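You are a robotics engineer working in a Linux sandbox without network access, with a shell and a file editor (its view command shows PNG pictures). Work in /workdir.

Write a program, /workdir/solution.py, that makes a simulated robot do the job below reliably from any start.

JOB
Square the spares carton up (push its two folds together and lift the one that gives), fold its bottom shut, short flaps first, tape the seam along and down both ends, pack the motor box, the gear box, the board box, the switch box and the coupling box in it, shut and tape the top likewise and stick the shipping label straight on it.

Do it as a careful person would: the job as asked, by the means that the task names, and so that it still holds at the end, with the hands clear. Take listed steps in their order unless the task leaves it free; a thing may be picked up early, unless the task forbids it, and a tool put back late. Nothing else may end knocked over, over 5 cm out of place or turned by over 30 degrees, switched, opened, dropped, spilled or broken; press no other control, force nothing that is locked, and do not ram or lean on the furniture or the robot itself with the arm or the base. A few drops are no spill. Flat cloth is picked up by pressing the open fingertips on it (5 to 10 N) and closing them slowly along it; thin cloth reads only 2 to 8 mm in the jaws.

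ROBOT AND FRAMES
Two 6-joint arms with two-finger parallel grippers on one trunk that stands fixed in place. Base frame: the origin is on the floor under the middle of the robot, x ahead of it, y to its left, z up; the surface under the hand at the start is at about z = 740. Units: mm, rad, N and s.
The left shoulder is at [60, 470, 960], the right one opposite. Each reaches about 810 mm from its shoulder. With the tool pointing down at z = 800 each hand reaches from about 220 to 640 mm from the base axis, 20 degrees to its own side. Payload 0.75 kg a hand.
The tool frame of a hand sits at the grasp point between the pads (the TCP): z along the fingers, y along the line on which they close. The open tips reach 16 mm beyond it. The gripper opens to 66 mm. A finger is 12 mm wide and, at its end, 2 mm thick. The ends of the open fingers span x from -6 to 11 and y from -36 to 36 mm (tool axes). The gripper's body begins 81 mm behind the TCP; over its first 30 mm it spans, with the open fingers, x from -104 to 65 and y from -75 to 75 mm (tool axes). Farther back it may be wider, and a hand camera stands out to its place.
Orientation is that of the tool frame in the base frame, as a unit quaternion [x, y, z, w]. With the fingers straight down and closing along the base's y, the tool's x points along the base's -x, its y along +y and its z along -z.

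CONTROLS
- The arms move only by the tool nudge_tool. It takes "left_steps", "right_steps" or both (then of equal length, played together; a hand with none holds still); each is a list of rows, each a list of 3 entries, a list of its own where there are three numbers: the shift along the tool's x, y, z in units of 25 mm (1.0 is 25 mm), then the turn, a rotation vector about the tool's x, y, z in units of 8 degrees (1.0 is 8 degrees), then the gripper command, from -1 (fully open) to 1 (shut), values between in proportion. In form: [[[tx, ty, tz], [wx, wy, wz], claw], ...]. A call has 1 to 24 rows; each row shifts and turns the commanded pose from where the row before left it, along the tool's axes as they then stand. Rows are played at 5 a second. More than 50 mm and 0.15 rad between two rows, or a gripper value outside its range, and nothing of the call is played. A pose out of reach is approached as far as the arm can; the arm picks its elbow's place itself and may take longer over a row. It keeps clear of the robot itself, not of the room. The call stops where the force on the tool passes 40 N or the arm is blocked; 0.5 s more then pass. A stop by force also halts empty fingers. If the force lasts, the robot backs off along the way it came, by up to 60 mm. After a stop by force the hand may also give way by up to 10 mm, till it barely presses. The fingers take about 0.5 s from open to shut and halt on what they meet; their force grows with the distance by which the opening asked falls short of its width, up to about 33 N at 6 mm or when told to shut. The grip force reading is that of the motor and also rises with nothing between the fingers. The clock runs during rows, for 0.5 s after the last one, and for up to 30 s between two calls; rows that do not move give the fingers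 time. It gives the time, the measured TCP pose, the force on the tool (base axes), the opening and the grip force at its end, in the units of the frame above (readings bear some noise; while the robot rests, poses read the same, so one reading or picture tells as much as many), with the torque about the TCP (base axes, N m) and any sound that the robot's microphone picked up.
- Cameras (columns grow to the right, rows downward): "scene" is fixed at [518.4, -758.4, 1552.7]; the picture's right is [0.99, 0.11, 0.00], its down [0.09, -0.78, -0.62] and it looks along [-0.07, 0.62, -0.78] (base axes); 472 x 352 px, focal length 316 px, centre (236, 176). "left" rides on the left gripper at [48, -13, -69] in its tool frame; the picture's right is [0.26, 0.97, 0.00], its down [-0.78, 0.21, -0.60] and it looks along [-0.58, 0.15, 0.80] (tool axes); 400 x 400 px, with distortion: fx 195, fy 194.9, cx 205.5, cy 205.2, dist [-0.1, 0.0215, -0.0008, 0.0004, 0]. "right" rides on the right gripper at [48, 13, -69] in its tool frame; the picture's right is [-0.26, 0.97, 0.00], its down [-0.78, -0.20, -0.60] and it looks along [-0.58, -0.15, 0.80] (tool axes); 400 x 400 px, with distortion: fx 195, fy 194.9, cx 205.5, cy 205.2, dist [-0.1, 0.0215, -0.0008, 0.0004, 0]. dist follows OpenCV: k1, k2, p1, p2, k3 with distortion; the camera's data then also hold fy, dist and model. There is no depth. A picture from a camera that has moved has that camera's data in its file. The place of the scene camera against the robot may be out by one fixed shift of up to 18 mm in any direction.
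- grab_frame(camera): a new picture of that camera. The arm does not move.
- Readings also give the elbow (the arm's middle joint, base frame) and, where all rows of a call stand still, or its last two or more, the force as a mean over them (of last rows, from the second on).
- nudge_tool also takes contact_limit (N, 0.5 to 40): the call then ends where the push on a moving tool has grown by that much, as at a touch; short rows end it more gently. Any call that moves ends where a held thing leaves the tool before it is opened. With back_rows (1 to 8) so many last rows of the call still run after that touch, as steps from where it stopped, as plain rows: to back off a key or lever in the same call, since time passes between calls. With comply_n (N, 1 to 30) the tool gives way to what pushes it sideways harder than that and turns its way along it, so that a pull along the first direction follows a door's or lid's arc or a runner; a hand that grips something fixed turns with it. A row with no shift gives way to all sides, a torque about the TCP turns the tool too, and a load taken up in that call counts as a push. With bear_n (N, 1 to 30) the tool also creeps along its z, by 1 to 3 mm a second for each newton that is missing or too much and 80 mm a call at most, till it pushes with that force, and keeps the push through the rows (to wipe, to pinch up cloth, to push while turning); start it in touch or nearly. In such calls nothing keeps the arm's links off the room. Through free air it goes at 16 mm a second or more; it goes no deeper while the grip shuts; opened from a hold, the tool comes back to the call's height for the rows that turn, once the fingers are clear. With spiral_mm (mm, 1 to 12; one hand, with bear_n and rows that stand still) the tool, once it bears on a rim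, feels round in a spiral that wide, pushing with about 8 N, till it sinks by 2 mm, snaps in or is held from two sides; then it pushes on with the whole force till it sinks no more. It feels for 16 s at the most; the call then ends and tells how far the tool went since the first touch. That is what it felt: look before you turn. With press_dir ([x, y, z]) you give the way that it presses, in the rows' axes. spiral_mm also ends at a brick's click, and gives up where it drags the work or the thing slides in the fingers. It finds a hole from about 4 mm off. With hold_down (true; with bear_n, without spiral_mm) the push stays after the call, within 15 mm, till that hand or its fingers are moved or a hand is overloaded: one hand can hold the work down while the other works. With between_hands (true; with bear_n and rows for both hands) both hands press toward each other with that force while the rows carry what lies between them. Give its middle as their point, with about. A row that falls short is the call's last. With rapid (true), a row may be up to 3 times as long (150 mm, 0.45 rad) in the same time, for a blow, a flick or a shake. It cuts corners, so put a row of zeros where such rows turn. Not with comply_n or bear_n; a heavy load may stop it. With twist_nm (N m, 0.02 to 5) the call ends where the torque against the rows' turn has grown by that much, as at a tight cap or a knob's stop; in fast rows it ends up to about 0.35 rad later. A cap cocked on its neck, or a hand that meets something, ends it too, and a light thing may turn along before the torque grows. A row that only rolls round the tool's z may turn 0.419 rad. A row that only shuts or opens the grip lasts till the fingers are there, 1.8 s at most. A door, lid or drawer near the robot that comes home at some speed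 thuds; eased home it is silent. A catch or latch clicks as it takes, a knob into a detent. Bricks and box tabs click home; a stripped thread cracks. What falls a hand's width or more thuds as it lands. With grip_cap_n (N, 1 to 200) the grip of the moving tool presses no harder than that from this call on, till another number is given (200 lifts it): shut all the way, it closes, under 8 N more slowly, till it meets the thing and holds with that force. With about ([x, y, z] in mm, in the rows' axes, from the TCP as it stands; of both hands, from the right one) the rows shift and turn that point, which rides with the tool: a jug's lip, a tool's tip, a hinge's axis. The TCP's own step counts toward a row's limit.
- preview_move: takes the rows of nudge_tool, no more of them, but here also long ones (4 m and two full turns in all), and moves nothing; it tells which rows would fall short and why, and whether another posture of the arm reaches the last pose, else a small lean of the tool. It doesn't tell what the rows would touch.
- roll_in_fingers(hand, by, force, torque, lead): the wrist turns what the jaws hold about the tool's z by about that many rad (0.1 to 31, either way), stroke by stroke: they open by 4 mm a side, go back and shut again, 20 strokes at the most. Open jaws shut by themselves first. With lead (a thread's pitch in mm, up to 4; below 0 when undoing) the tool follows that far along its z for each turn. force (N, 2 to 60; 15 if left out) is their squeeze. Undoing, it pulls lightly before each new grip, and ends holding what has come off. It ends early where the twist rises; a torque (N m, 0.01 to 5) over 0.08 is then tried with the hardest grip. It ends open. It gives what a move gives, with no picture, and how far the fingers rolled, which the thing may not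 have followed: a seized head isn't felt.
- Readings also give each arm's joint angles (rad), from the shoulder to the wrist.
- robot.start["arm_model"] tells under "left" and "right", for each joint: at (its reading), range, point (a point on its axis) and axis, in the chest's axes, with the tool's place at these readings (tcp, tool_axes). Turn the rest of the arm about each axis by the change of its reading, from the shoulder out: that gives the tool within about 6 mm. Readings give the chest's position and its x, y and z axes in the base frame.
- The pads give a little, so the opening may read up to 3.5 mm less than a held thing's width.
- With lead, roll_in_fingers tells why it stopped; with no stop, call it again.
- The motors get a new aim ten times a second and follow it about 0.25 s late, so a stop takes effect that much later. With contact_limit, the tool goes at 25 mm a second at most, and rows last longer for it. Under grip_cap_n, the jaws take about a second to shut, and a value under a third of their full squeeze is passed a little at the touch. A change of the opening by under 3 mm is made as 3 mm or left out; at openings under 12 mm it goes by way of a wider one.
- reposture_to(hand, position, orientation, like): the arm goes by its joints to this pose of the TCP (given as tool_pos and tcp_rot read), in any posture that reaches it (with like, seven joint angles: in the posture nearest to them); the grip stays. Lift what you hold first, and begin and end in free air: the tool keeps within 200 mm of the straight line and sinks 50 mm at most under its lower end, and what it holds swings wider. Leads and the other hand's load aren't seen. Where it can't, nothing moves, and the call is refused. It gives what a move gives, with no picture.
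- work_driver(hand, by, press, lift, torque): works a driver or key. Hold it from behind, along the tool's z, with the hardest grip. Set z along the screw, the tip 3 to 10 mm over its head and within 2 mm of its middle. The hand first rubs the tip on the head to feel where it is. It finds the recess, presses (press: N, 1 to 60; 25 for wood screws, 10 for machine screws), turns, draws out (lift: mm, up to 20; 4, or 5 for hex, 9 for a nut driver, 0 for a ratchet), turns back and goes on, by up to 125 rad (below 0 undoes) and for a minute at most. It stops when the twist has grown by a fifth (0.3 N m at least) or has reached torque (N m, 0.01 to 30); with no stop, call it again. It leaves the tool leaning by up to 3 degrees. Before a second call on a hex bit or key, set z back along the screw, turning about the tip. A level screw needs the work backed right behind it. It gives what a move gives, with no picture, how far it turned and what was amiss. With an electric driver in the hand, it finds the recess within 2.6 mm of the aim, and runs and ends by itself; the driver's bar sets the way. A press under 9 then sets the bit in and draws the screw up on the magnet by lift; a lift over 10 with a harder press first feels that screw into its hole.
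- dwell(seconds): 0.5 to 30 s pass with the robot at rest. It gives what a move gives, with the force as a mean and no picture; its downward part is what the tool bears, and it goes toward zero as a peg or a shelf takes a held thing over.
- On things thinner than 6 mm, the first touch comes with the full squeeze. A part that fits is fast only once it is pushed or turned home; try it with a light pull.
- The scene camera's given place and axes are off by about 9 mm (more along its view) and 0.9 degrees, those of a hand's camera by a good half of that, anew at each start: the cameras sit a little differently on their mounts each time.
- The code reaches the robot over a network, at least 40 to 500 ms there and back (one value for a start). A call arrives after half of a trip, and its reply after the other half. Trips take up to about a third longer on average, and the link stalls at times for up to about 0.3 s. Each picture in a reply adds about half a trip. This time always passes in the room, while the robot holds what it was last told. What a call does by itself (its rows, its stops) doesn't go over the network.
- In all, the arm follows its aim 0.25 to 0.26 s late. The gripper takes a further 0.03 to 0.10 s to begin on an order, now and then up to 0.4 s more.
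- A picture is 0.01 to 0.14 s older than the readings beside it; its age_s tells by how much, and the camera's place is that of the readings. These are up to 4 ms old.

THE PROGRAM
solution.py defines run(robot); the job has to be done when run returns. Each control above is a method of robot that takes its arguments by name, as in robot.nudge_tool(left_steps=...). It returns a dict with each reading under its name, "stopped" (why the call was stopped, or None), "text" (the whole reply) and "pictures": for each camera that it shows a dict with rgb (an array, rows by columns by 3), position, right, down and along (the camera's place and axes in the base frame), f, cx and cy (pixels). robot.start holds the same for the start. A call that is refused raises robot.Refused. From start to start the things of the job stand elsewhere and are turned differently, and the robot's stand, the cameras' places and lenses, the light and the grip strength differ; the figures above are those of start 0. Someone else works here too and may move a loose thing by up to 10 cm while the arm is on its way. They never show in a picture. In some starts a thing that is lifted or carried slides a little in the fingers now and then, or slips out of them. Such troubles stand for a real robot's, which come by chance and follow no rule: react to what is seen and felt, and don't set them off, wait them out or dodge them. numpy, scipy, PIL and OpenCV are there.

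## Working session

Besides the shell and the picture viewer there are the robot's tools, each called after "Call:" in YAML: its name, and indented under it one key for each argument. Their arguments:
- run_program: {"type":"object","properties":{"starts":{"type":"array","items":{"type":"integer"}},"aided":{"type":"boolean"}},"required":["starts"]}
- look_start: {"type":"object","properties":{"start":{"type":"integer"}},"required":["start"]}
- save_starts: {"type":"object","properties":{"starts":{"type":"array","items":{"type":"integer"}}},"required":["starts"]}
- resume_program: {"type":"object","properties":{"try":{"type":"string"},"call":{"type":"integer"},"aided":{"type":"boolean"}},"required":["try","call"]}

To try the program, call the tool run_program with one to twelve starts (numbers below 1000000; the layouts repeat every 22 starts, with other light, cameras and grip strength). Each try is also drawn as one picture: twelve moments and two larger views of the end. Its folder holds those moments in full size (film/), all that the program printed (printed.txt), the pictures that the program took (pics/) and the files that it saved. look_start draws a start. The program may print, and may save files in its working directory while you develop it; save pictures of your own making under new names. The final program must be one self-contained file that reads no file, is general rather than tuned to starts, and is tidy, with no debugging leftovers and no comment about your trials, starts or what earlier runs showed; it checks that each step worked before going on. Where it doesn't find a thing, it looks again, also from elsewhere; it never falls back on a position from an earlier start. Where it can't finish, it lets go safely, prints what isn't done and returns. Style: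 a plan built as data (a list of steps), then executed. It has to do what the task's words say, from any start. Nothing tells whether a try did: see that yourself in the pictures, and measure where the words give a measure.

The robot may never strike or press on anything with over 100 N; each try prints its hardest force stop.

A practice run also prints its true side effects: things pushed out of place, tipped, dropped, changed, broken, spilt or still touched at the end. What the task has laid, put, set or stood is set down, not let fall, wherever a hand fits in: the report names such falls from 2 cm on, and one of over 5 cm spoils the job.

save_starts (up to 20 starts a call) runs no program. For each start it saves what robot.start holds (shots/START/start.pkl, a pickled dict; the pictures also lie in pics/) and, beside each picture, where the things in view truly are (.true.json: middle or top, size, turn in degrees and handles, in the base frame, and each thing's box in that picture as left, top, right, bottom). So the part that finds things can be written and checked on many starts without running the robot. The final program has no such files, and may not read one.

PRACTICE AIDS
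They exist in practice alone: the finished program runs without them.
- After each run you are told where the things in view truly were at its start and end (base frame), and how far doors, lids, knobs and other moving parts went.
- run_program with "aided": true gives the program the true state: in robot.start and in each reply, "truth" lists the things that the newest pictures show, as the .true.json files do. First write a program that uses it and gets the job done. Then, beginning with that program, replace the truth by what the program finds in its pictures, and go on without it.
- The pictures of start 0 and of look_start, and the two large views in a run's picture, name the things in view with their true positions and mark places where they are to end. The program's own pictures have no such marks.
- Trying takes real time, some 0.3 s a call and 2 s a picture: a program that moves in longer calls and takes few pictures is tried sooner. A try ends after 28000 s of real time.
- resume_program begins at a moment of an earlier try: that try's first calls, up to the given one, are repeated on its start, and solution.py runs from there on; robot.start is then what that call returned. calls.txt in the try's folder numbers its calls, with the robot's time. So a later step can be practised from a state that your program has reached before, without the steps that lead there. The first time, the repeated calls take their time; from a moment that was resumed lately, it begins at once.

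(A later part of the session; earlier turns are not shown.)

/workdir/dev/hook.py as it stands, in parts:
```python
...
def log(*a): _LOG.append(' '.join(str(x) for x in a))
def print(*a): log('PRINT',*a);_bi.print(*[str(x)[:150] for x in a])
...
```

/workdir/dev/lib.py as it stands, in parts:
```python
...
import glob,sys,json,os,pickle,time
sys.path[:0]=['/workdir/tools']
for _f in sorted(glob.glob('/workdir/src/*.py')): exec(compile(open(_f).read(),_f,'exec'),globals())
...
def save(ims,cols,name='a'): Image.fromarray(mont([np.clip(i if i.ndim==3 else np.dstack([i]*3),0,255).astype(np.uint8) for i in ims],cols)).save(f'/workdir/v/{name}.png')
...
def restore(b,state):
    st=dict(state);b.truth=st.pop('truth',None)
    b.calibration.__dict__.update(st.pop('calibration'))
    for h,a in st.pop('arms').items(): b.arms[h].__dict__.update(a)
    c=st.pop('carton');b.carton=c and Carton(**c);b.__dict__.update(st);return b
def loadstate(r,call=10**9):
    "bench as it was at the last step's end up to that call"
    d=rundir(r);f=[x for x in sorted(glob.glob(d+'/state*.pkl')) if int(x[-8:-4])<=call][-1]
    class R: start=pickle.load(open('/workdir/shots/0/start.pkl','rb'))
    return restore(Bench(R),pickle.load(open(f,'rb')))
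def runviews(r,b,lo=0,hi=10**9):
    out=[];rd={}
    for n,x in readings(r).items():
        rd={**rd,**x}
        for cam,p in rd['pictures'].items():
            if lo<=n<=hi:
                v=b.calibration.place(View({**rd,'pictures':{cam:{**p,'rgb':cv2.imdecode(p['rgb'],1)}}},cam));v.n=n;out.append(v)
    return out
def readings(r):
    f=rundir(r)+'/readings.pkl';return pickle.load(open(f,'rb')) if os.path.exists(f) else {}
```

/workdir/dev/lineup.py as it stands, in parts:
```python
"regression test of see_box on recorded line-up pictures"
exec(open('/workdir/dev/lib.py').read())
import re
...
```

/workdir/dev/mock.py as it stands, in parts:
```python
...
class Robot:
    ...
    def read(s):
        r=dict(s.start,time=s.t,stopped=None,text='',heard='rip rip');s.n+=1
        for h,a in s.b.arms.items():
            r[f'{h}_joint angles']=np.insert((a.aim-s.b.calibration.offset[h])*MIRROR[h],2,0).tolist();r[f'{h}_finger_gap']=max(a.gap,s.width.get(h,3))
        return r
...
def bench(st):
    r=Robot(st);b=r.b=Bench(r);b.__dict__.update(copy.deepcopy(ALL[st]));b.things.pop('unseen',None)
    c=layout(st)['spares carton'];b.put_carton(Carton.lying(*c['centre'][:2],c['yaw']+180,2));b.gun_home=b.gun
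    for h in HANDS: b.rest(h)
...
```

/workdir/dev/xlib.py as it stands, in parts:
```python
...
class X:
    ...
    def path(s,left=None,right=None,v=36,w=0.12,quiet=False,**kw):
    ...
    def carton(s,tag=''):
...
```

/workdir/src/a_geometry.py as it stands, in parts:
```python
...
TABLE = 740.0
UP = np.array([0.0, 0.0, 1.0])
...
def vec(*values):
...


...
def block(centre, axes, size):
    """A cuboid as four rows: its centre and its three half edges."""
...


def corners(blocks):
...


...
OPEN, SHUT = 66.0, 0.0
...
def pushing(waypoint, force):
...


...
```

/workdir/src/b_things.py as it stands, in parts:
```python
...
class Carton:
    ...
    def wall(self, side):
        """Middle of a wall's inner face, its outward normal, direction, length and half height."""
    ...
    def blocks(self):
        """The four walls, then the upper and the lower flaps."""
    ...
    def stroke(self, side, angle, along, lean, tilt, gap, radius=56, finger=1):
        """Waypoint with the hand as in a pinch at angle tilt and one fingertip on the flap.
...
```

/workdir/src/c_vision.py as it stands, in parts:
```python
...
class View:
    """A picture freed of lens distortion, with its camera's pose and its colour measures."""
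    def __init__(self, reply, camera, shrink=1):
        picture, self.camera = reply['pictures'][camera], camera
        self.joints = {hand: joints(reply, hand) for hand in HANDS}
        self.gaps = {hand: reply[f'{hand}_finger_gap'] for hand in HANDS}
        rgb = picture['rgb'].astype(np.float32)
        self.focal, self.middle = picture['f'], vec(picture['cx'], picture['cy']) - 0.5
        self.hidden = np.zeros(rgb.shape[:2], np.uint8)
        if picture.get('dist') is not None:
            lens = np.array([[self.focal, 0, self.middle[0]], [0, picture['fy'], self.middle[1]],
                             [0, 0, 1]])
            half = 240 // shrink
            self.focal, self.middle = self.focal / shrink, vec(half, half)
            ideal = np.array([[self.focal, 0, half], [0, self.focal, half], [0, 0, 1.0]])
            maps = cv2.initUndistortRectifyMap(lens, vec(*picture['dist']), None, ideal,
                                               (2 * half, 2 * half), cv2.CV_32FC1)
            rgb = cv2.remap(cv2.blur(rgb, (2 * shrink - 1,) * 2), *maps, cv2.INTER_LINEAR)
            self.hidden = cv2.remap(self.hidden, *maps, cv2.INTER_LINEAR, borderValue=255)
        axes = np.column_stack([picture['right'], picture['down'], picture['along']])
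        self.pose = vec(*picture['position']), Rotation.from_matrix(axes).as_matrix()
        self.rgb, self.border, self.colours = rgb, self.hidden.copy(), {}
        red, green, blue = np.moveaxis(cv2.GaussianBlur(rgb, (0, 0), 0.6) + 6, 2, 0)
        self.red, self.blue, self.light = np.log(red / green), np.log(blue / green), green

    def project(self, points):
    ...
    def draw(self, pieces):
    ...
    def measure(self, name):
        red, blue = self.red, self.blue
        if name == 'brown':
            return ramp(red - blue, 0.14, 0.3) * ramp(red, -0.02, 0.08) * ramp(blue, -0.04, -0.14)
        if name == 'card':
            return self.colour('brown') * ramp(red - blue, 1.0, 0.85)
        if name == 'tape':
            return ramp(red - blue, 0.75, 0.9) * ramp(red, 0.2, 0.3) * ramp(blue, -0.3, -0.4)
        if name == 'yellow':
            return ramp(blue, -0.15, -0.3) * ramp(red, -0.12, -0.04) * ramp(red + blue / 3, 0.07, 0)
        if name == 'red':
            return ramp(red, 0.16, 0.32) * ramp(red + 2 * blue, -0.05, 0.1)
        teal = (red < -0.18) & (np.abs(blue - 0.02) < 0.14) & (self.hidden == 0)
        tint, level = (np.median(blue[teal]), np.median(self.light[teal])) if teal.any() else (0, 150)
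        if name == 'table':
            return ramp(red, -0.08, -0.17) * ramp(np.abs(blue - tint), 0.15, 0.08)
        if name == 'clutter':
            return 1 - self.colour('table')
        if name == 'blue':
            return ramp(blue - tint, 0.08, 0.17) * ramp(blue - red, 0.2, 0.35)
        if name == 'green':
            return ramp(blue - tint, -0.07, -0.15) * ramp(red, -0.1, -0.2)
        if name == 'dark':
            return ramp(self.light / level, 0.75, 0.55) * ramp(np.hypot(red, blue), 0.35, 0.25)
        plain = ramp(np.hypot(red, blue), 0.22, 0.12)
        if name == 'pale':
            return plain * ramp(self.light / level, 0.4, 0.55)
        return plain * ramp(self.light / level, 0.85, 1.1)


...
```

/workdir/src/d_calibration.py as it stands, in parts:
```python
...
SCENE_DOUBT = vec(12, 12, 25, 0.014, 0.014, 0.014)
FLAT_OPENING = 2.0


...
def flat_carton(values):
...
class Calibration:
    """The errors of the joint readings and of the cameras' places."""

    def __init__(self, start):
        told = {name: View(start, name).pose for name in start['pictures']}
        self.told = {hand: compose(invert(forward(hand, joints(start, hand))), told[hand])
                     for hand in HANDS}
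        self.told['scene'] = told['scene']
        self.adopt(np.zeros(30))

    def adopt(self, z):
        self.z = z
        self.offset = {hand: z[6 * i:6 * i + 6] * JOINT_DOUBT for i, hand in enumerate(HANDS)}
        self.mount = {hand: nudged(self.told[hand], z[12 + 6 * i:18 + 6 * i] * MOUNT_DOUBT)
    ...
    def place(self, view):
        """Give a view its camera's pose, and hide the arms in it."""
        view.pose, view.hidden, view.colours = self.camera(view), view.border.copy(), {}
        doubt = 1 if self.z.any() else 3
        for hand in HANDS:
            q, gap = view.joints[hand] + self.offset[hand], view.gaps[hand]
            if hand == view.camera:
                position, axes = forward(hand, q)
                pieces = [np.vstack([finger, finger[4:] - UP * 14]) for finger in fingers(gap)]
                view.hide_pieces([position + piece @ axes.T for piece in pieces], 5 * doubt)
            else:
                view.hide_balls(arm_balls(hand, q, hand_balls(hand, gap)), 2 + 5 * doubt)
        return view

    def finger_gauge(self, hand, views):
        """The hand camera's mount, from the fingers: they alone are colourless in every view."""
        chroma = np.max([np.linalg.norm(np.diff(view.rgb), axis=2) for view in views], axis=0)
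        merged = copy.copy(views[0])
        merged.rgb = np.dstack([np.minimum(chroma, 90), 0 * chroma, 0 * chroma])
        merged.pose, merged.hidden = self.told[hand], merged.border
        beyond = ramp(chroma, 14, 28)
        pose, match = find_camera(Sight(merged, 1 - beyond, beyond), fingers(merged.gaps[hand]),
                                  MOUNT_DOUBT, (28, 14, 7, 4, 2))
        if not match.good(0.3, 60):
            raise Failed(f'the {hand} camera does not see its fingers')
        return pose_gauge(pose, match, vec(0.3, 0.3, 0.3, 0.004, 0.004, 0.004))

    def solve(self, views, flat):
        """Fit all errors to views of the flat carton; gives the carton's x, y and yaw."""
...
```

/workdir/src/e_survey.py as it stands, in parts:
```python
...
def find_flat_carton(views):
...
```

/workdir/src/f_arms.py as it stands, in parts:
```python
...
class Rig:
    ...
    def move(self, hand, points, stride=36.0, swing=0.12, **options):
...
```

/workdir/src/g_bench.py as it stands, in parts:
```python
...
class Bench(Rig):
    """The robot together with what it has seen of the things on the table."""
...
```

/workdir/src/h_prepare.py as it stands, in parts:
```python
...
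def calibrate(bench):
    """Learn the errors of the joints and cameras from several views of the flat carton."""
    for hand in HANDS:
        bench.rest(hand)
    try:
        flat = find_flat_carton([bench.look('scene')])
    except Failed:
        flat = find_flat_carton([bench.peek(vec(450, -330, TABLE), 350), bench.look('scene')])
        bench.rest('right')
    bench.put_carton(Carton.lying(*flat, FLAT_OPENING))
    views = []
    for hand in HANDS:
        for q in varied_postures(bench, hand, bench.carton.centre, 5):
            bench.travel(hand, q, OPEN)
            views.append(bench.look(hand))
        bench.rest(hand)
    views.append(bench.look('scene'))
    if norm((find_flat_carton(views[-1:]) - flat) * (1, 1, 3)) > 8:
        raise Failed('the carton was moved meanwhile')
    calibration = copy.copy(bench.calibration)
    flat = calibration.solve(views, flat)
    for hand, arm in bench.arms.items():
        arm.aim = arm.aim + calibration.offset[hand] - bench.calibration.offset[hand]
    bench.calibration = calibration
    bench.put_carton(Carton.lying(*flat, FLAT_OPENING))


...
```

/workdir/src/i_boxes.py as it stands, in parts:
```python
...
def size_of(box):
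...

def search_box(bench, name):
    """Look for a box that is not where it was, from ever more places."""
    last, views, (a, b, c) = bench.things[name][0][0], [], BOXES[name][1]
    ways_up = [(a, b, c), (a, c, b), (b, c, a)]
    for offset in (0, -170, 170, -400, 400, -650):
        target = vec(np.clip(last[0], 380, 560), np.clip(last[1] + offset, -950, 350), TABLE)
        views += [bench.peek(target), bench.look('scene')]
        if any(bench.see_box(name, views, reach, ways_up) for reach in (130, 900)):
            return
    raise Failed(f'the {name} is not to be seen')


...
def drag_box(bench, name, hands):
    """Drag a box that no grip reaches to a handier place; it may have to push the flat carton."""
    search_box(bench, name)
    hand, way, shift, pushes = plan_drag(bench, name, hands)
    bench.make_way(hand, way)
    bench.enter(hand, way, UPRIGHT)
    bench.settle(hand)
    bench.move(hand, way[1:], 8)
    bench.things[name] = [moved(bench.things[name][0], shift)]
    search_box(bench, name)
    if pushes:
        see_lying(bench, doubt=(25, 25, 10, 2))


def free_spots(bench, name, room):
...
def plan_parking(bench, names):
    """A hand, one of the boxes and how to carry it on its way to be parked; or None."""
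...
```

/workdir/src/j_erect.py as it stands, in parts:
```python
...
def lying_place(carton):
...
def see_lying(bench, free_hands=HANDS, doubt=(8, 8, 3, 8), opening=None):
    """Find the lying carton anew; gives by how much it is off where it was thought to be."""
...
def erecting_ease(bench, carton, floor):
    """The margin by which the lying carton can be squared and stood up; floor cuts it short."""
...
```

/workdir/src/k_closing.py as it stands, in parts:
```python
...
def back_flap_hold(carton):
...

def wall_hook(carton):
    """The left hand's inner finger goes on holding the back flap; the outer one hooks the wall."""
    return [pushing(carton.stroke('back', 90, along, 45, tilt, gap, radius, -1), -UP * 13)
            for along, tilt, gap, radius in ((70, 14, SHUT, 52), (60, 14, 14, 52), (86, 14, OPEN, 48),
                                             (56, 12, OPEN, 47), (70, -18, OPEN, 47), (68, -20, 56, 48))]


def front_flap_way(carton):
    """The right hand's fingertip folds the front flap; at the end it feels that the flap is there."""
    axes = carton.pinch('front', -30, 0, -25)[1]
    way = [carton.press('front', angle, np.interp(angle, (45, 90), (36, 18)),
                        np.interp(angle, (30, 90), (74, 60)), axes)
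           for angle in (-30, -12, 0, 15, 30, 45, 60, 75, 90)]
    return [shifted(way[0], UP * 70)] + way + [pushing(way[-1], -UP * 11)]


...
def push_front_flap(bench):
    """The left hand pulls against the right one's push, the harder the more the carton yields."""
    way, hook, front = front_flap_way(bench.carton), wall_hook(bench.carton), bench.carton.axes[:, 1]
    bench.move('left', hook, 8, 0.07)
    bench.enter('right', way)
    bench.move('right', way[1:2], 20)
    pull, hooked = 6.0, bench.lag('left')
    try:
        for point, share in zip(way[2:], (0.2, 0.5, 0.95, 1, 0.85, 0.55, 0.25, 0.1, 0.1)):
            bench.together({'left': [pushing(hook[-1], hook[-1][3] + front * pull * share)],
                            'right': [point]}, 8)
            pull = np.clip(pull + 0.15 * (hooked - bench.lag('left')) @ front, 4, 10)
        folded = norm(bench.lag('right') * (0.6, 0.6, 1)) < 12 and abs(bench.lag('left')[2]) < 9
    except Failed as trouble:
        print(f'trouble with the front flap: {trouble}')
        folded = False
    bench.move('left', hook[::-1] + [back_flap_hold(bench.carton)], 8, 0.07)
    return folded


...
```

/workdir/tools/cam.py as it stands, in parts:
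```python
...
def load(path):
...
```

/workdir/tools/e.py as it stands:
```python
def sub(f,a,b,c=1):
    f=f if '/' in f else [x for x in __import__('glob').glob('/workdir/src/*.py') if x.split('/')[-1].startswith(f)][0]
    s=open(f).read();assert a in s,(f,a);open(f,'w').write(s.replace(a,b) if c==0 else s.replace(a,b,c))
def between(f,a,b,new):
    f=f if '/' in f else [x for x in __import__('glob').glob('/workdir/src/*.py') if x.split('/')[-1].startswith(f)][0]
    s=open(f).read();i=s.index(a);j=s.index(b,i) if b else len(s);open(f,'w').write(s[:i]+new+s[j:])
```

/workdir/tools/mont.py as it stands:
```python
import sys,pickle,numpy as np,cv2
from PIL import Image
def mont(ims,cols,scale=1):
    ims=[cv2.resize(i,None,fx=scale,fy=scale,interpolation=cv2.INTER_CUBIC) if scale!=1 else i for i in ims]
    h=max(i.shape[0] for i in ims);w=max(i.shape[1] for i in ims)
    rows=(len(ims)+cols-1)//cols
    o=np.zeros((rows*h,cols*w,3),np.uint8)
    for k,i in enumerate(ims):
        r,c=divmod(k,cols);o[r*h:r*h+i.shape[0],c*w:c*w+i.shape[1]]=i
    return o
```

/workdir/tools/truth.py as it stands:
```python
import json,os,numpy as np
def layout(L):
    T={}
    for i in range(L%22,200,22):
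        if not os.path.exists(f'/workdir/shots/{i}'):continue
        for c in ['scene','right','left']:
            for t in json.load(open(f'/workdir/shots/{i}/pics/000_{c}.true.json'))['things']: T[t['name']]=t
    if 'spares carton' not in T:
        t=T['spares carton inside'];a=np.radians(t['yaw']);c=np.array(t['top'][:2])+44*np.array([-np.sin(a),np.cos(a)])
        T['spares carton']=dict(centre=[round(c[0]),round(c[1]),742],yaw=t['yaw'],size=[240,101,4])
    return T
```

View /workdir/v/a.png

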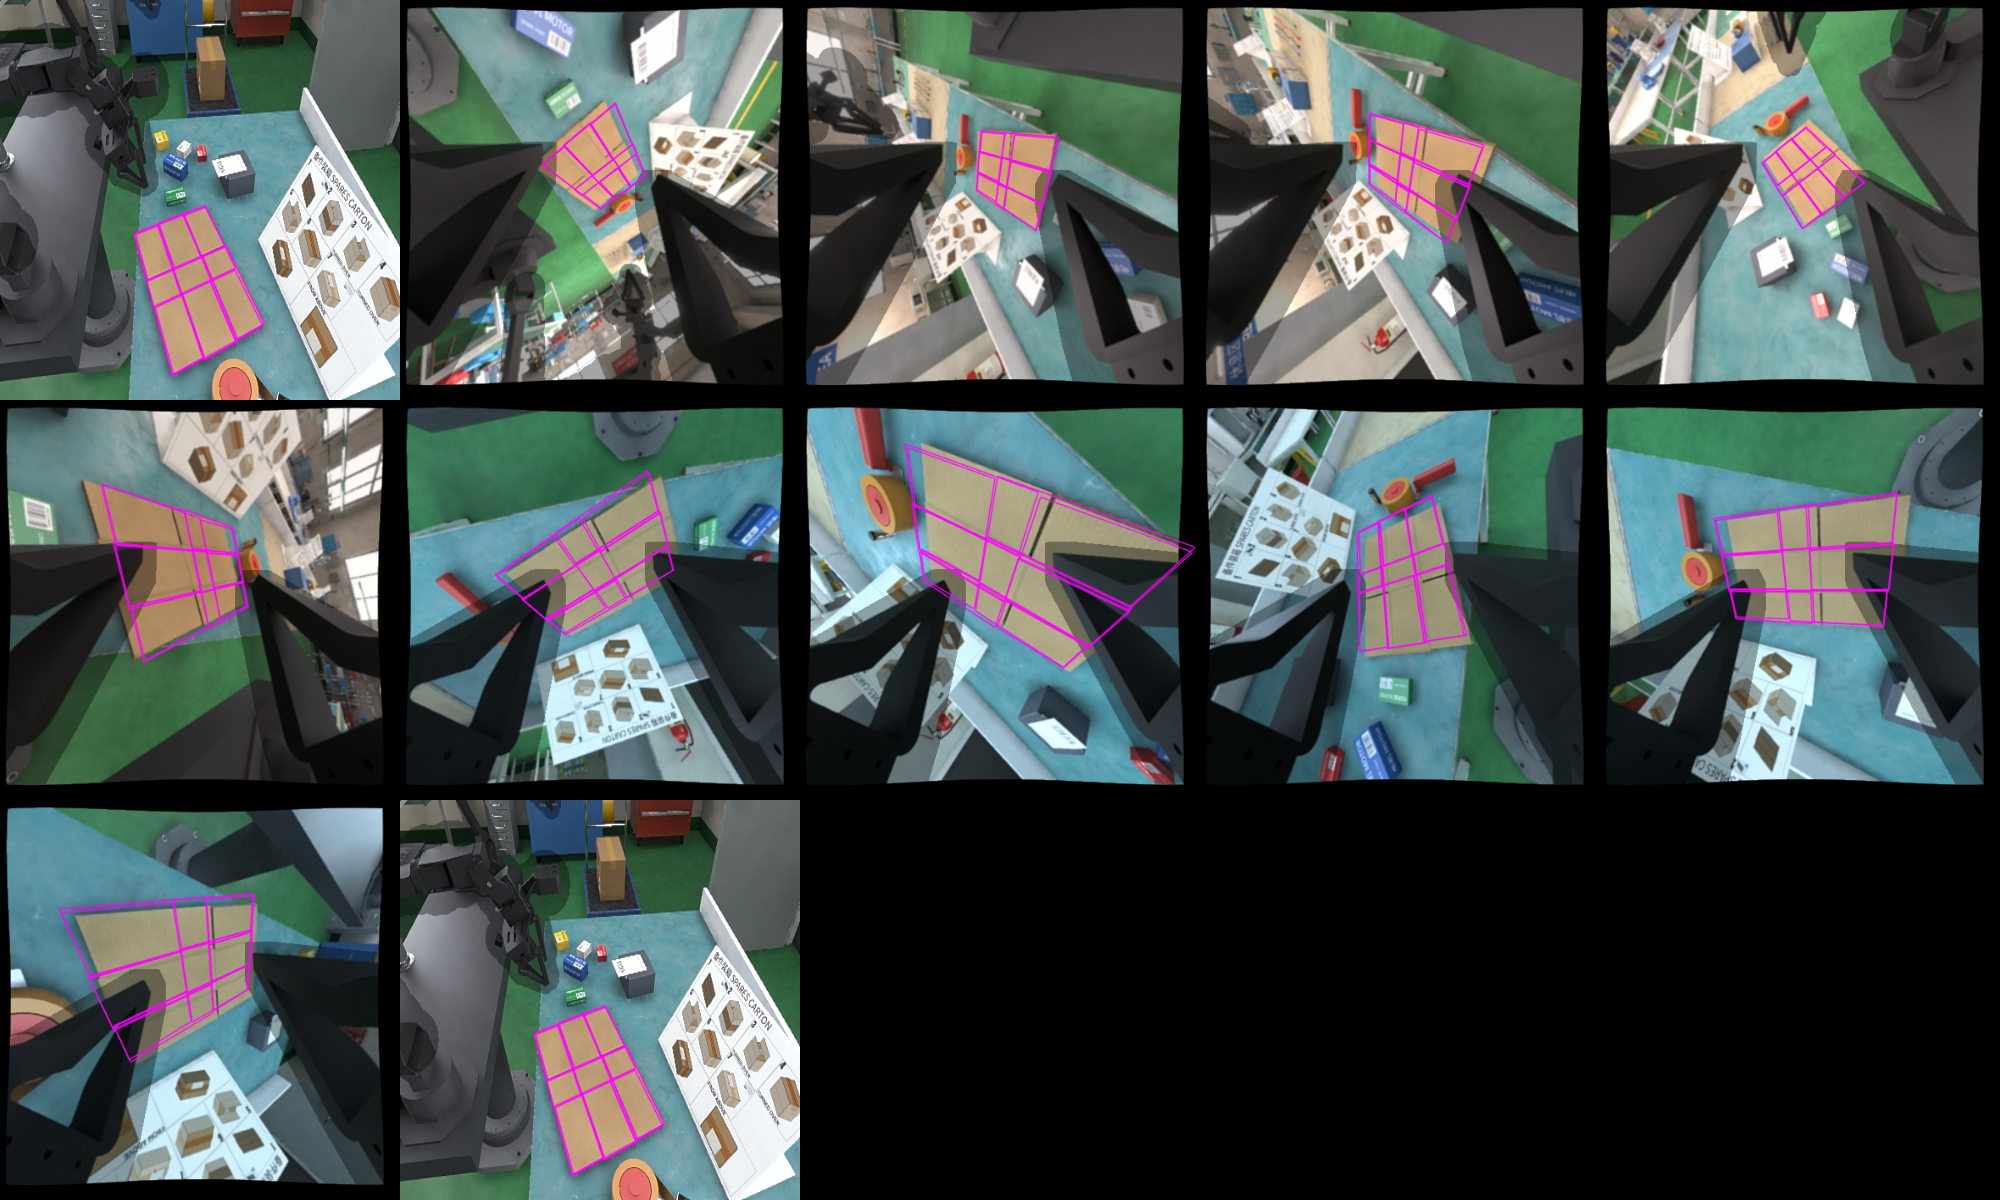

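```bash
cd /workdir; cat > /tmp/t7.py <<'E'
exec(open('/workdir/dev/lib.py').read())
seen=set();rows=[]
for d in sorted(glob.glob('/workdir/runs/1[01]*'))[::-1]:
    r=os.path.basename(d);s=r.split('start')[1]
    if s in seen or not os.path.exists(d+'/readings.pkl') or not glob.glob(d+'/state*.pkl'): continue
    try:
        f=sorted(glob.glob(d+'/state*.pkl'))[0]
        if int(f[-8:-4])>90: continue
        b=loadstate(r,int(f[-8:-4]));vs=runviews(r,b,0,34)
    except Exception as e: print(r,e);continue
    if not b.carton or len(vs)<8: continue
    seen.add(s)
    c=b.carton
    for cam in ('scene','left','right'):
        card=[];tab=[];fing=[]
        for v in vs:
            if v.camera!=cam: continue
            m=cv2.erode(v.draw(list(corners(c.blocks()))),np.ones((15,15)))>0
            m&=v.hidden==0
            if m.sum()>100: card.append((np.median(v.red[m]),np.median(v.blue[m]),np.median(v.light[m])))
            ring=(cv2.dilate(v.draw(list(corners(c.blocks()))),np.ones((41,41)))>0)&~(cv2.dilate(v.draw(list(corners(c.blocks()))),np.ones((15,15)))>0)&(v.hidden==0)
            if ring.sum()>100: tab.append((np.median(v.red[ring]),np.median(v.blue[ring])))
        if card: rows.append((int(s),('scene','left','right').index(cam),*np.median(card,0),*np.median(tab,0),*np.std(card,0)[:2]))
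rows=np.array(rows);np.save('/tmp/cast.npy',rows)
np.set_printoptions(precision=2)
print(len(rows));
for k in range(3):
    x=rows[rows[:,1]==k];print(k,'mean',x[:,2:].mean(0),'sd',x[:,2:].std(0),'min',x[:,2:].min(0),'max',x[:,2:].max(0))
print(np.corrcoef(rows[:,[2,3,5,6]].T))
print(rows[np.argsort(rows[:,2])][:8]);print(rows[np.argsort(rows[:,2])][-5:]);print(rows[np.argsort(rows[:,3])][:5]);print(rows[np.argsort(rows[:,3])][-5:])
E
time python /tmp/t7.py
```

```text
198
0 mean [  0.23  -0.31 143.6   -0.3    0.01   0.     0.  ] sd [ 0.03  0.04 16.07  0.04  0.04  0.    0.  ] min [  0.15  -0.38 110.56  -0.39  -0.07   0.     0.  ] max [  0.28  -0.22 186.43  -0.16   0.08   0.     0.  ]
1 mean [  0.22  -0.3  152.98  -0.3    0.     0.     0.  ] sd [ 0.03  0.03 10.17  0.04  0.04  0.    0.  ] min [  0.15  -0.38 128.22  -0.41  -0.13   0.     0.  ] max [  0.31  -0.23 179.05  -0.19   0.07   0.01   0.01]
2 mean [  0.22  -0.3  147.46  -0.3    0.01   0.     0.  ] sd [ 0.04  0.04 15.79  0.04  0.04  0.    0.  ] min [  0.04  -0.37 114.02  -0.46  -0.06   0.     0.  ] max [  0.28  -0.18 205.03  -0.23   0.13   0.02   0.01]
[[ 1.   -0.74  0.81 -0.72]
 [-0.74  1.   -0.61  0.96]
 [ 0.81 -0.61  1.   -0.61]
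 [-0.72  0.96 -0.61  1.  ]]
[[ 61.     2.     0.04  -0.21 164.    -0.46   0.09   0.     0.  ]
 [ 28.     2.     0.11  -0.18 131.9   -0.43   0.13   0.     0.  ]
 [ 51.     2.     0.15  -0.26 154.99  -0.39   0.06   0.     0.  ]
 [ 42.     1.     0.15  -0.23 171.7   -0.39   0.05   0.01   0.  ]
 [ 33.     1.     0.15  -0.29 144.11  -0.41   0.04   0.     0.  ]
 [ 42.     0.     0.15  -0.24 146.03  -0.39   0.06   0.     0.  ]
 [ 67.     0.     0.16  -0.25 135.49  -0.38   0.07   0.     0.  ]
 [  2.     1.     0.16  -0.31 165.18  -0.33  -0.03   0.     0.  ]]
[[ 54.     2.     0.28  -0.35 139.04  -0.25  -0.03   0.     0.  ]
 [ 32.     0.     0.28  -0.36 123.36  -0.25  -0.05   0.     0.  ]
 [  7.     2.     0.28  -0.37 120.09  -0.23  -0.04   0.     0.  ]
 [ 14.     1.     0.29  -0.38 157.09  -0.28  -0.13   0.     0.  ]
 [  7.     1.     0.31  -0.38 154.88  -0.19  -0.06   0.     0.  ]]
[[ 45.     1.     0.25  -0.38 156.87  -0.25  -0.06   0.     0.  ]
 [ 14.     1.     0.29  -0.38 157.09  -0.28  -0.13   0.     0.  ]
 [  2.     0.     0.25  -0.38 141.49  -0.29  -0.07   0.     0.  ]
 [  7.     1.     0.31  -0.38 154.88  -0.19  -0.06   0.     0.  ]
 [ 32.     1.     0.25  -0.38 155.86  -0.24  -0.06   0.     0.  ]]
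[[ 48.     0.     0.2   -0.23 163.64  -0.35   0.05   0.     0.  ]
 [ 42.     1.     0.15  -0.23 171.7   -0.39   0.05   0.01   0.  ]
 [ 12.     0.     0.16  -0.22 169.9   -0.36   0.08   0.     0.  ]
 [ 61.     2.     0.04  -0.21 164.    -0.46   0.09   0.     0.  ]
 [ 28.     2.     0.11  -0.18 131.9   -0.43   0.13   0.     0.  ]]
real	0m21.137s
user	0m21.170s
sys	0m1.874s
```

```bash
cd /workdir; python - <<'E'
import sys;sys.path.insert(0,'/workdir/tools')
from e import *
sub('c_vision','''        self.rgb, self.border, self.colours = rgb, self.hidden.copy(), {}
        red, green, blue = np.moveaxis(cv2.GaussianBlur(rgb, (0, 0), 0.6) + 6, 2, 0)
        self.red, self.blue, self.light = np.log(red / green), np.log(blue / green), green
''','''        self.rgb, self.border = rgb, self.hidden.copy()
        smoothed = cv2.GaussianBlur(rgb, (0, 0), 0.6) + 6
        self.chroma, self.light = np.log(smoothed[..., ::2] / smoothed[..., 1:2]), smoothed[..., 1]
        self.balance((0, 0))

    def balance(self, cast):
        """Measure red and blue against green, less the camera's colour cast."""
        self.red, self.blue = (self.chroma[..., i] - float(cast[i]) for i in (0, 1))
        self.colours = {}

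    def teal(self):
        return (self.red < -0.18) & (np.abs(self.blue - 0.02) < 0.14) & (self.hidden == 0)
''')
sub('c_vision','''        teal = (red < -0.18) & (np.abs(blue - 0.02) < 0.14) & (self.hidden == 0)
''','''        teal = self.teal()
''')
sub('d_calibration','''FLAT_OPENING = 2.0
''','''TABLE_CHROMA, CARD_CHROMA = vec(-0.3, 0.005), vec(0.225, -0.3)
FLAT_OPENING = 2.0
''')
sub('d_calibration','''    """The errors of the joint readings and of the cameras' places."""''','''    """The errors of the joint readings and of the cameras' places and colours."""''')
sub('d_calibration','''        self.told['scene'] = told['scene']
        self.adopt(np.zeros(30))
''','''        self.told['scene'] = told['scene']
        self.adopt(np.zeros(30))
        scene, self.cast = View(start, 'scene'), dict.fromkeys(told, np.zeros(2))
        if scene.teal().any():
            self.cast['scene'] = np.median(scene.chroma[scene.teal()], axis=0) - TABLE_CHROMA
''')
sub('d_calibration','''        """Give a view its camera's pose, and hide the arms in it."""
        view.pose, view.hidden, view.colours = self.camera(view), view.border.copy(), {}
''','''        """Give a view its camera's pose and true colours, and hide the arms in it."""
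        view.pose, view.hidden = self.camera(view), view.border.copy()
        view.balance(self.cast[view.camera])
''')
sub('d_calibration','''    def finger_gauge(self''','''    def balance(self, views, card):
        """Take each camera's colour cast from how it shows these pieces of card."""
        for camera in self.cast:
            shown = np.vstack([view.chroma[(view.draw(card) > 0) & (view.hidden == 0)]
                               for view in views if view.camera == camera])
            if len(shown):
                self.cast[camera] = np.median(shown, axis=0) - CARD_CHROMA
        for view in views:
            view.balance(self.cast[view.camera])

    def finger_gauge(self''')
sub('h_prepare','''    calibration = copy.copy(bench.calibration)
''','''    bench.calibration.balance(views, flat_carton(flat))
    calibration = copy.copy(bench.calibration)
''')
sub('i_boxes','''    search_box(bench, name)
    if pushes:
        see_lying(bench, doubt=(25, 25, 10, 2))
''','''    if pushes:
        see_lying(bench, doubt=(25, 25, 10, 2))
    search_box(bench, name)
''')
s=open('dev/lib.py').read()
s=s.replace('''    return restore(Bench(R),pickle.load(open(f,'rb')))
''','''    st=pickle.load(open(f,'rb'));b=restore(Bench(R),st)
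    if 'cast' not in st['calibration']:
        f0=sorted(glob.glob(d+'/state*.pkl'))[0];b0=restore(Bench(R),pickle.load(open(f0,'rb')));b0.calibration.cast=dict.fromkeys(b0.calibration.cast,np.zeros(2))
        if int(f0[-8:-4])<90 and not os.environ.get('NOCAST'): b0.calibration.balance(runviews(r,b0,0,33),corners(b0.carton.blocks()))
        b.calibration.cast=b0.calibration.cast
    return b
''')
open('dev/lib.py','w').write(s)
E
grep -n "\.colours\|\.red\b\|\.blue\b" src/*.py | grep -v c_vision; cat dev/stock.py; cat dev/lineup.py; cat > /tmp/t8.py <<'E'
exec(open('/workdir/dev/lib.py').read())
class Rb: start=pickle.load(open('/workdir/shots/61/start.pkl','rb'))
b=Bench(Rb);print(b.calibration.cast)
vs=runviews('114_start61',b,0,32)
flat=find_flat_carton(vs[:1]);views=vs[1:]
b.calibration.balance(views,flat_carton(flat));np.set_printoptions(precision=3);print(b.calibration.cast)
print(flat,b.calibration.solve(views,flat),np.degrees(b.calibration.offset['left']),np.degrees(b.calibration.offset['right']))
# teal-based vs card-based cast for the scene
E
python /tmp/t8.py
```

```text
src/l_taping.py:251:                         for image in (view.red - view.blue, np.log(view.light)))
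"regression test of take_stock on recorded surveys"
exec(open('/workdir/dev/lib.py').read())
import re
from truth import layout
def test(r):
    L=open(rundir(r)+'/log.txt').read();marks=[int(x) for x in re.findall(r'MARK (\d+)',L)]
    if len(marks)<2: return
    b=loadstate(r,marks[0]);
    if b.carton is None: return
    views=runviews(r,b,marks[0]+1,marks[1])[:int(os.environ.get("N",5))]
    try: missing=take_stock(b,views)
    except Failed as e: missing=str(e)
    T=layout(int(r.split('start')[1]));out=[]
    for n in BOXES:
        if n in b.things and n in T:
            e=norm(b.things[n][0][0][:2]-T[n]['centre'][:2])
            if e>22: out.append(f'{n} {e:.0f}')
    print(r,len(views),missing,out,flush=True)
for r in sys.argv[1:]: test(r)
"regression test of see_box on recorded line-up pictures"
exec(open('/workdir/dev/lib.py').read())
import re
for r in sys.argv[1:]:
    L=open(rundir(r)+'/log.txt').read();R=readings(r);out=[]
    for name,call in re.findall(r"== pack the (\w+ box) .* call (\d+)",L):
        call=int(call);b=loadstate(r,call)
        vs=[v for v in runviews(r,b,call+1,call+9) if v.camera=='right'][:2]
        for v in vs:
            T={t['name']:t for t in R[v.n].get('truth',[])}
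            if name not in T: continue
            b=loadstate(r,call);old=b.things[name][0][0]
            ok=b.see_box(name,[v],60,[size_of(b.things[name][0])])
            out.append(f"{name[0]}{norm(b.things[name][0][0][:2]-T[name]['centre'][:2]):.0f}"+('' if ok else f"X({norm(old[:2]-T[name]['centre'][:2]):.0f})"))
    print(r,*out,flush=True)
{'scene': array([-0.1,  0. ]), 'right': array([0., 0.]), 'left': array([0., 0.])}
{'scene': array([-0.049,  0.036]), 'right': array([-0.189,  0.09 ]), 'left': array([ 0.003, -0.007])}
[ 455.494 -315.664  107.681] [ 451.612 -309.452  107.295] [-1.793  0.303 -0.371  4.09  -1.274 -1.623] [ 0.311  0.072 -0.381 -1.905  1.18  -1.162]
```

```bash
cd /workdir; cat > /tmp/t9.py <<'E'
exec(open('/workdir/dev/lib.py').read())
rows=np.load('/tmp/cast.npy');E=[];E2=[];E0=[]
for r in rows[rows[:,1]==0]:
    f=f'/workdir/shots/{int(r[0])}/start.pkl'
    if not os.path.exists(f): continue
    st=pickle.load(open(f,'rb'));c=Calibration(st);true=r[2:4]-CARD_CHROMA
    v=View(st,'scene');m=v.teal()&(v.draw([corners(block(vec(500,-250,TABLE),np.eye(3),(400,1000,1)))])>0)
    E.append(c.cast['scene']-true);E2.append(np.median(v.chroma[m],0)-TABLE_CHROMA-true);E0.append(-true)
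np.set_printoptions(precision=3)
for e in E0,E,E2: e=np.array(e);print(len(e),e.mean(0),e.std(0),e.min(0),e.max(0))
E
python /tmp/t9.py
```

```text
66 [-0.004  0.006] [0.031 0.038] [-0.056 -0.078] [0.072 0.077]
66 [-0.009  0.012] [0.018 0.007] [-0.043 -0.011] [0.053 0.025]
66 [-0.003  0.012] [0.018 0.007] [-0.046 -0.011] [0.059 0.024]
```

```bash
cd /workdir; sed -i 's/vec(-0.3, 0.005), vec(0.225/vec(-0.31, 0.015), vec(0.225/' src/d_calibration.py; R1=$(ls runs | grep "^114_\|^110_" | grep -v start61); R2=$(ls runs | grep "^108_\|^109_"); (N=7 python dev/stock.py $R1 > /tmp/s1.txt; python dev/lineup.py $R1 > /tmp/l1.txt) & (N=7 python dev/stock.py $R2 > /tmp/s2.txt; python dev/lineup.py $R2 > /tmp/l2.txt); wait; cat /tmp/s1.txt /tmp/s2.txt | grep -v "\[\] \[\]"; wc -l /tmp/s?.txt; cat /tmp/l1.txt /tmp/l2.txt | awk 'NF>1'
```

```text
  23 /tmp/s1.txt
  23 /tmp/s2.txt
  11 /tmp/sA.txt
  11 /tmp/sB.txt
  68 total
110_start42 m4 m4 g4 g3 b3 b4 s3 s3 c4 c3
110_start43 m0 m1 g1 g1 b0 b1 s2 s1 c1 c1
110_start48 m4 m4 g6 g6 b6 b6 s5 s5 c5 c4
110_start50 m3 m4
110_start51 m3 m4 g4 g4 b4 b4 s4 s4 c3 c3
110_start52 m8 m8 g9 g9 b8 b7 s8 s8 c9 c9
110_start53 m5 m4 g5 g6 b5 b4 s5 s6 c7 c7
114_start56 m9 m8 g8 g8 b6 b6 s8 s8 c9 c9
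114_start57 m1 m1 g1 g1 b1 b0 s1 s1 c1 c1
114_start58 m2 m3 g2 g2 b3 b2 s3 s3 c3 c3
114_start59 m10 m10 g10 g10 b10 b10 s9 s10 c10 c10
114_start62 m6 m6 g7 g7 b6 b7 s7 s7 c6 c6
114_start63 m18 m18 g17 g17 b19 b19 s18 s18 c20 c20
114_start65 m0 m1 g2 g2 b2 b1 s1 s1 c1 c1
114_start66 m7 m6 g8 g8 b8 b7 s8 s8 c7 c7
114_start67 m7 m6 g8 g7 b7 b6 s7 s8 c7 c8
108_start27 m1 m1 g1 g0 b1 b1 s1 s2 c1 c1
108_start29 m4 m4 g3 g3 b3 b3 s4 s4 c3 c3
108_start31 m5 m5 g5 g5 b5 b4 s5 s6 c7 c7
108_start35 m1 m1 g1 g1 b1 b1 s2 s1 c2 c1
108_start36 m3 m2 g1 g1 b2 b2 s3 s3 c2 c3
108_start37 m9 m9 g10 g9 b9 b10 s10 s9 c10 c10
108_start39 m7 m7 g6 g6 b6 b5 s6 s6 c6 c6
108_start46 m4 m4 g3 g4 b3 b4 s5 s5 c3 c4
109_start25 m3 m3 g4 g2 b4 b3 s2 s3 c4 c3
109_start26 m2 m2 g4 g4 b2 b1 s2 s2 c1 c1
109_start28 m1 m3 g3 g3 b3 b2 s2 s3 c3 c3
109_start32 m7 m7 g7 g8 b6 b8 s8 s8 c9 c9
109_start33 m9 m9 g10 g10 b9 b9 s11 s11 c10 c11
109_start40 m5 m5 g6 g6 b6 b6 s6 s6 c5 c5
109_start41 m17 m17 g18 g18 b20 b20 s18 s18 c19 c19
```

```bash
cd /workdir; python - <<'E'
import sys;sys.path.insert(0,'/workdir/tools')
from e import *
between('k_closing','def wall_hook(carton):','def front_flap_way','''def wall_hook(carton, slide=1):
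    """The left hand's inner finger goes on holding the back flap; the outer one hooks the wall."""
    return [pushing(carton.stroke('back', 90, 70 + along * slide, 45, tilt, gap, radius, -1), -UP * 13)
            for along, tilt, gap, radius in ((0, 14, SHUT, 52), (-10, 14, 14, 52), (16, 14, OPEN, 48),
                                             (-14, 12, OPEN, 47), (0, -18, OPEN, 47), (-2, -20, 56, 48))]


''')
sub('k_closing','''    bench.move('left', hook[::-1] + [back_flap_hold(bench.carton)], 8, 0.07)
''','''    bench.move('left', wall_hook(bench.carton, 0)[::-1] + [back_flap_hold(bench.carton)], 8, 0.07)
''')
E
grep -n "def wall_hook" -A9 src/k_closing.py; grep -h "TAPEPIC\|RIPS\|PRINT" runs/114_start59/log.txt | cut -c1-200; for s in 57 62 63 65 66 67; do echo $s; grep -h "TAPEPIC\|PRINT\|STOP" runs/114_start$s/log.txt | cut -c1-200; done; cat > /tmp/t10.py <<'E'
exec(open('/workdir/dev/lib.py').read())
b=loadstate('114_start60')
vs=runviews('114_start60',b,197,203)
print([(v.n,v.camera) for v in vs],lying_place(b.carton),b.things['switch box'][0][0])
b.look=lambda cam,s=1: b.calibration.place(vs[0] if cam=='scene' else vs[1])
b.rest=lambda h:print('rest',h)
b.peek=lambda *a,**k: b.calibration.place(vs[1])
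print(see_lying(b,doubt=(25,25,10,2)),lying_place(b.carton))
search_box(b,'switch box');print(b.things['switch box'][0][0],size_of(b.things['switch box'][0]))
t=time.time();p=plan_parking(b,['switch box']);print(p and p[:2],time.time()-t)
del b.things['switch box']
print(erecting_ease(b,b.carton,2))
E
python /tmp/t10.py
```

```text
127:def wall_hook(carton, slide=1):
128-    """The left hand's inner finger goes on holding the back flap; the outer one hooks the wall."""
129-    return [pushing(carton.stroke('back', 90, 70 + along * slide, 45, tilt, gap, radius, -1), -UP * 13)
130-            for along, tilt, gap, radius in ((0, 14, SHUT, 52), (-10, 14, 14, 52), (16, 14, OPEN, 48),
131-                                             (-14, 12, OPEN, 47), (0, -18, OPEN, 47), (-2, -20, 56, 48))]
132-
133-
134-def front_flap_way(carton):
135-    """The right hand's fingertip folds the front flap; at the end it feels that the flap is there."""
136-    axes = carton.pinch('front', -30, 0, -25)[1]
   RIPS 2 aside 0.0 grip [-44.1   0.  -12.2  49.3  -0.2]
   RIPS 11 aside 0.0 grip [-51.2  -1.1  -9.5  47.2  -1.1]
   RIPS 2 aside -9.0 grip [-50.   -1.5 -10.6  46.1   2.7]
   TAPEPIC 403 +++ +++ +++ +++ +++ ... | ... +++ +++ +++ +++ +++ | +++ +++ +++ +++ +++ ... |
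   RIPS 0 aside -9.0 grip [-51.1  -1.  -11.3  47.2   4.8]
   RIPS 2 aside -9.0 grip [-44.5   0.1 -11.9  49.4  -0.3]
   RIPS 11 aside -9.0 grip [-51.   -1.   -9.2  45.6  -1. ]
   RIPS 2 aside -18.0 grip [-51.8  -0.8  -7.7  40.6   4.4]
   TAPEPIC 727 +-+ +++ +++ +++ +++ ... | ... +++ +++ +++ +++ +++ | +-- +++ +++ +++ +++ ... |
PRINT trouble in "check the tape on the top": a second strip of tape was needed
   TAPEPIC 810 ++. ... .++ ++. ... ... | ... +++ +++ +++ +++ +++ | +++ +++ +++ +++ +++ ... |
   RIPS 14 aside 0.0 grip [-53.3  -1.2  -7.2  38.4   3.9]
PRINT done
57
PRINT trouble in "clear the boxes off the work place": the coupling box was not where it had been
   TAPEPIC 372 +++ +++ +++ +++ +++ ... | ... +++ +++ +++ +++ +++ | +++ +++ +++ +++ +++ ... |
   TAPEPIC 678 +++ +++ +++ +++ +++ ... | ... +++ +++ +++ +++ +++ | +++ +++ +++ +++ +++ ... |
PRINT done
62
   TAPEPIC 356 ... +++ +++ +++ +++ +++ | ... +++ +++ +++ +++ +++ | +++ +++ +++ +++ +++ ... |
   TAPEPIC 663 ... +++ +++ +++ +++ +++ | ... +++ +++ +++ +++ +++ | +++ +++ +++ +++ +++ ... |
PRINT done
63
   TAPEPIC 393 +++ +++ +++ +++ +++ ... | ... +++ +++ +++ +++ +++ | +++ +++ +++ +++ +++ ... |
   TAPEPIC 702 +++ +++ +++ +++ +++ ... | ... +++ +++ +++ +++ +++ | +++ +++ +++ +++ +++ ... |
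PRINT done
65
   TAPEPIC 389 ... +++ +++ +++ +++ +++ | ... +++ +++ +++ +++ +++ | +++ +++ +++ +++ +++ ... |
   TAPEPIC 694 ... +++ +++ +++ +++ +++ | ... +++ +++ +++ +++ +++ | +++ +++ +++ +++ +++ ... |
PRINT done
66
PRINT trouble in "clear the boxes off the work place": the coupling box was not where it had been
#279 STOP ['fold_back_flap:2305'] stopped in row 24 (left hand): the held thing left the tool; the commanded pose  [-2.4  4.6  1.4]
   TAPEPIC 406 +++ +++ +++ +++ +++ ... | ... +++ +++ +++ +++ +++ | +++ +++ +++ +++ +++ ... |
   TAPEPIC 729 +++ +++ +++ +++ +++ ... | ... +++ +++ +++ +++ +++ | +++ +++ +++ +++ +++ ... |
PRINT done
67
PRINT trouble in "clear the boxes off the work place": the switch box was not where it had been
   TAPEPIC 395 +++ +++ ++. ... ... ... | ... +++ +++ +++ +++ +++ | +++ +++ +++ +++ +++ ... |
   TAPEPIC 689 ... ... ... ... ... ... | ... +++ +++ +++ +++ +++ | +++ +++ +++ +++ +++ ... |
PRINT done
[(197, 'scene'), (199, 'right'), (200, 'scene'), (202, 'right'), (203, 'scene')] [ 509.  -170.5   90.9] [ 631.2 -136.6  753. ]
71.37200021606355 [ 458.5 -173.8  103.5]
[ 623. -140.  753.] [56. 40. 26.]
('right', 'switch box') 0.1038351058959961
-14.821912983342429
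```

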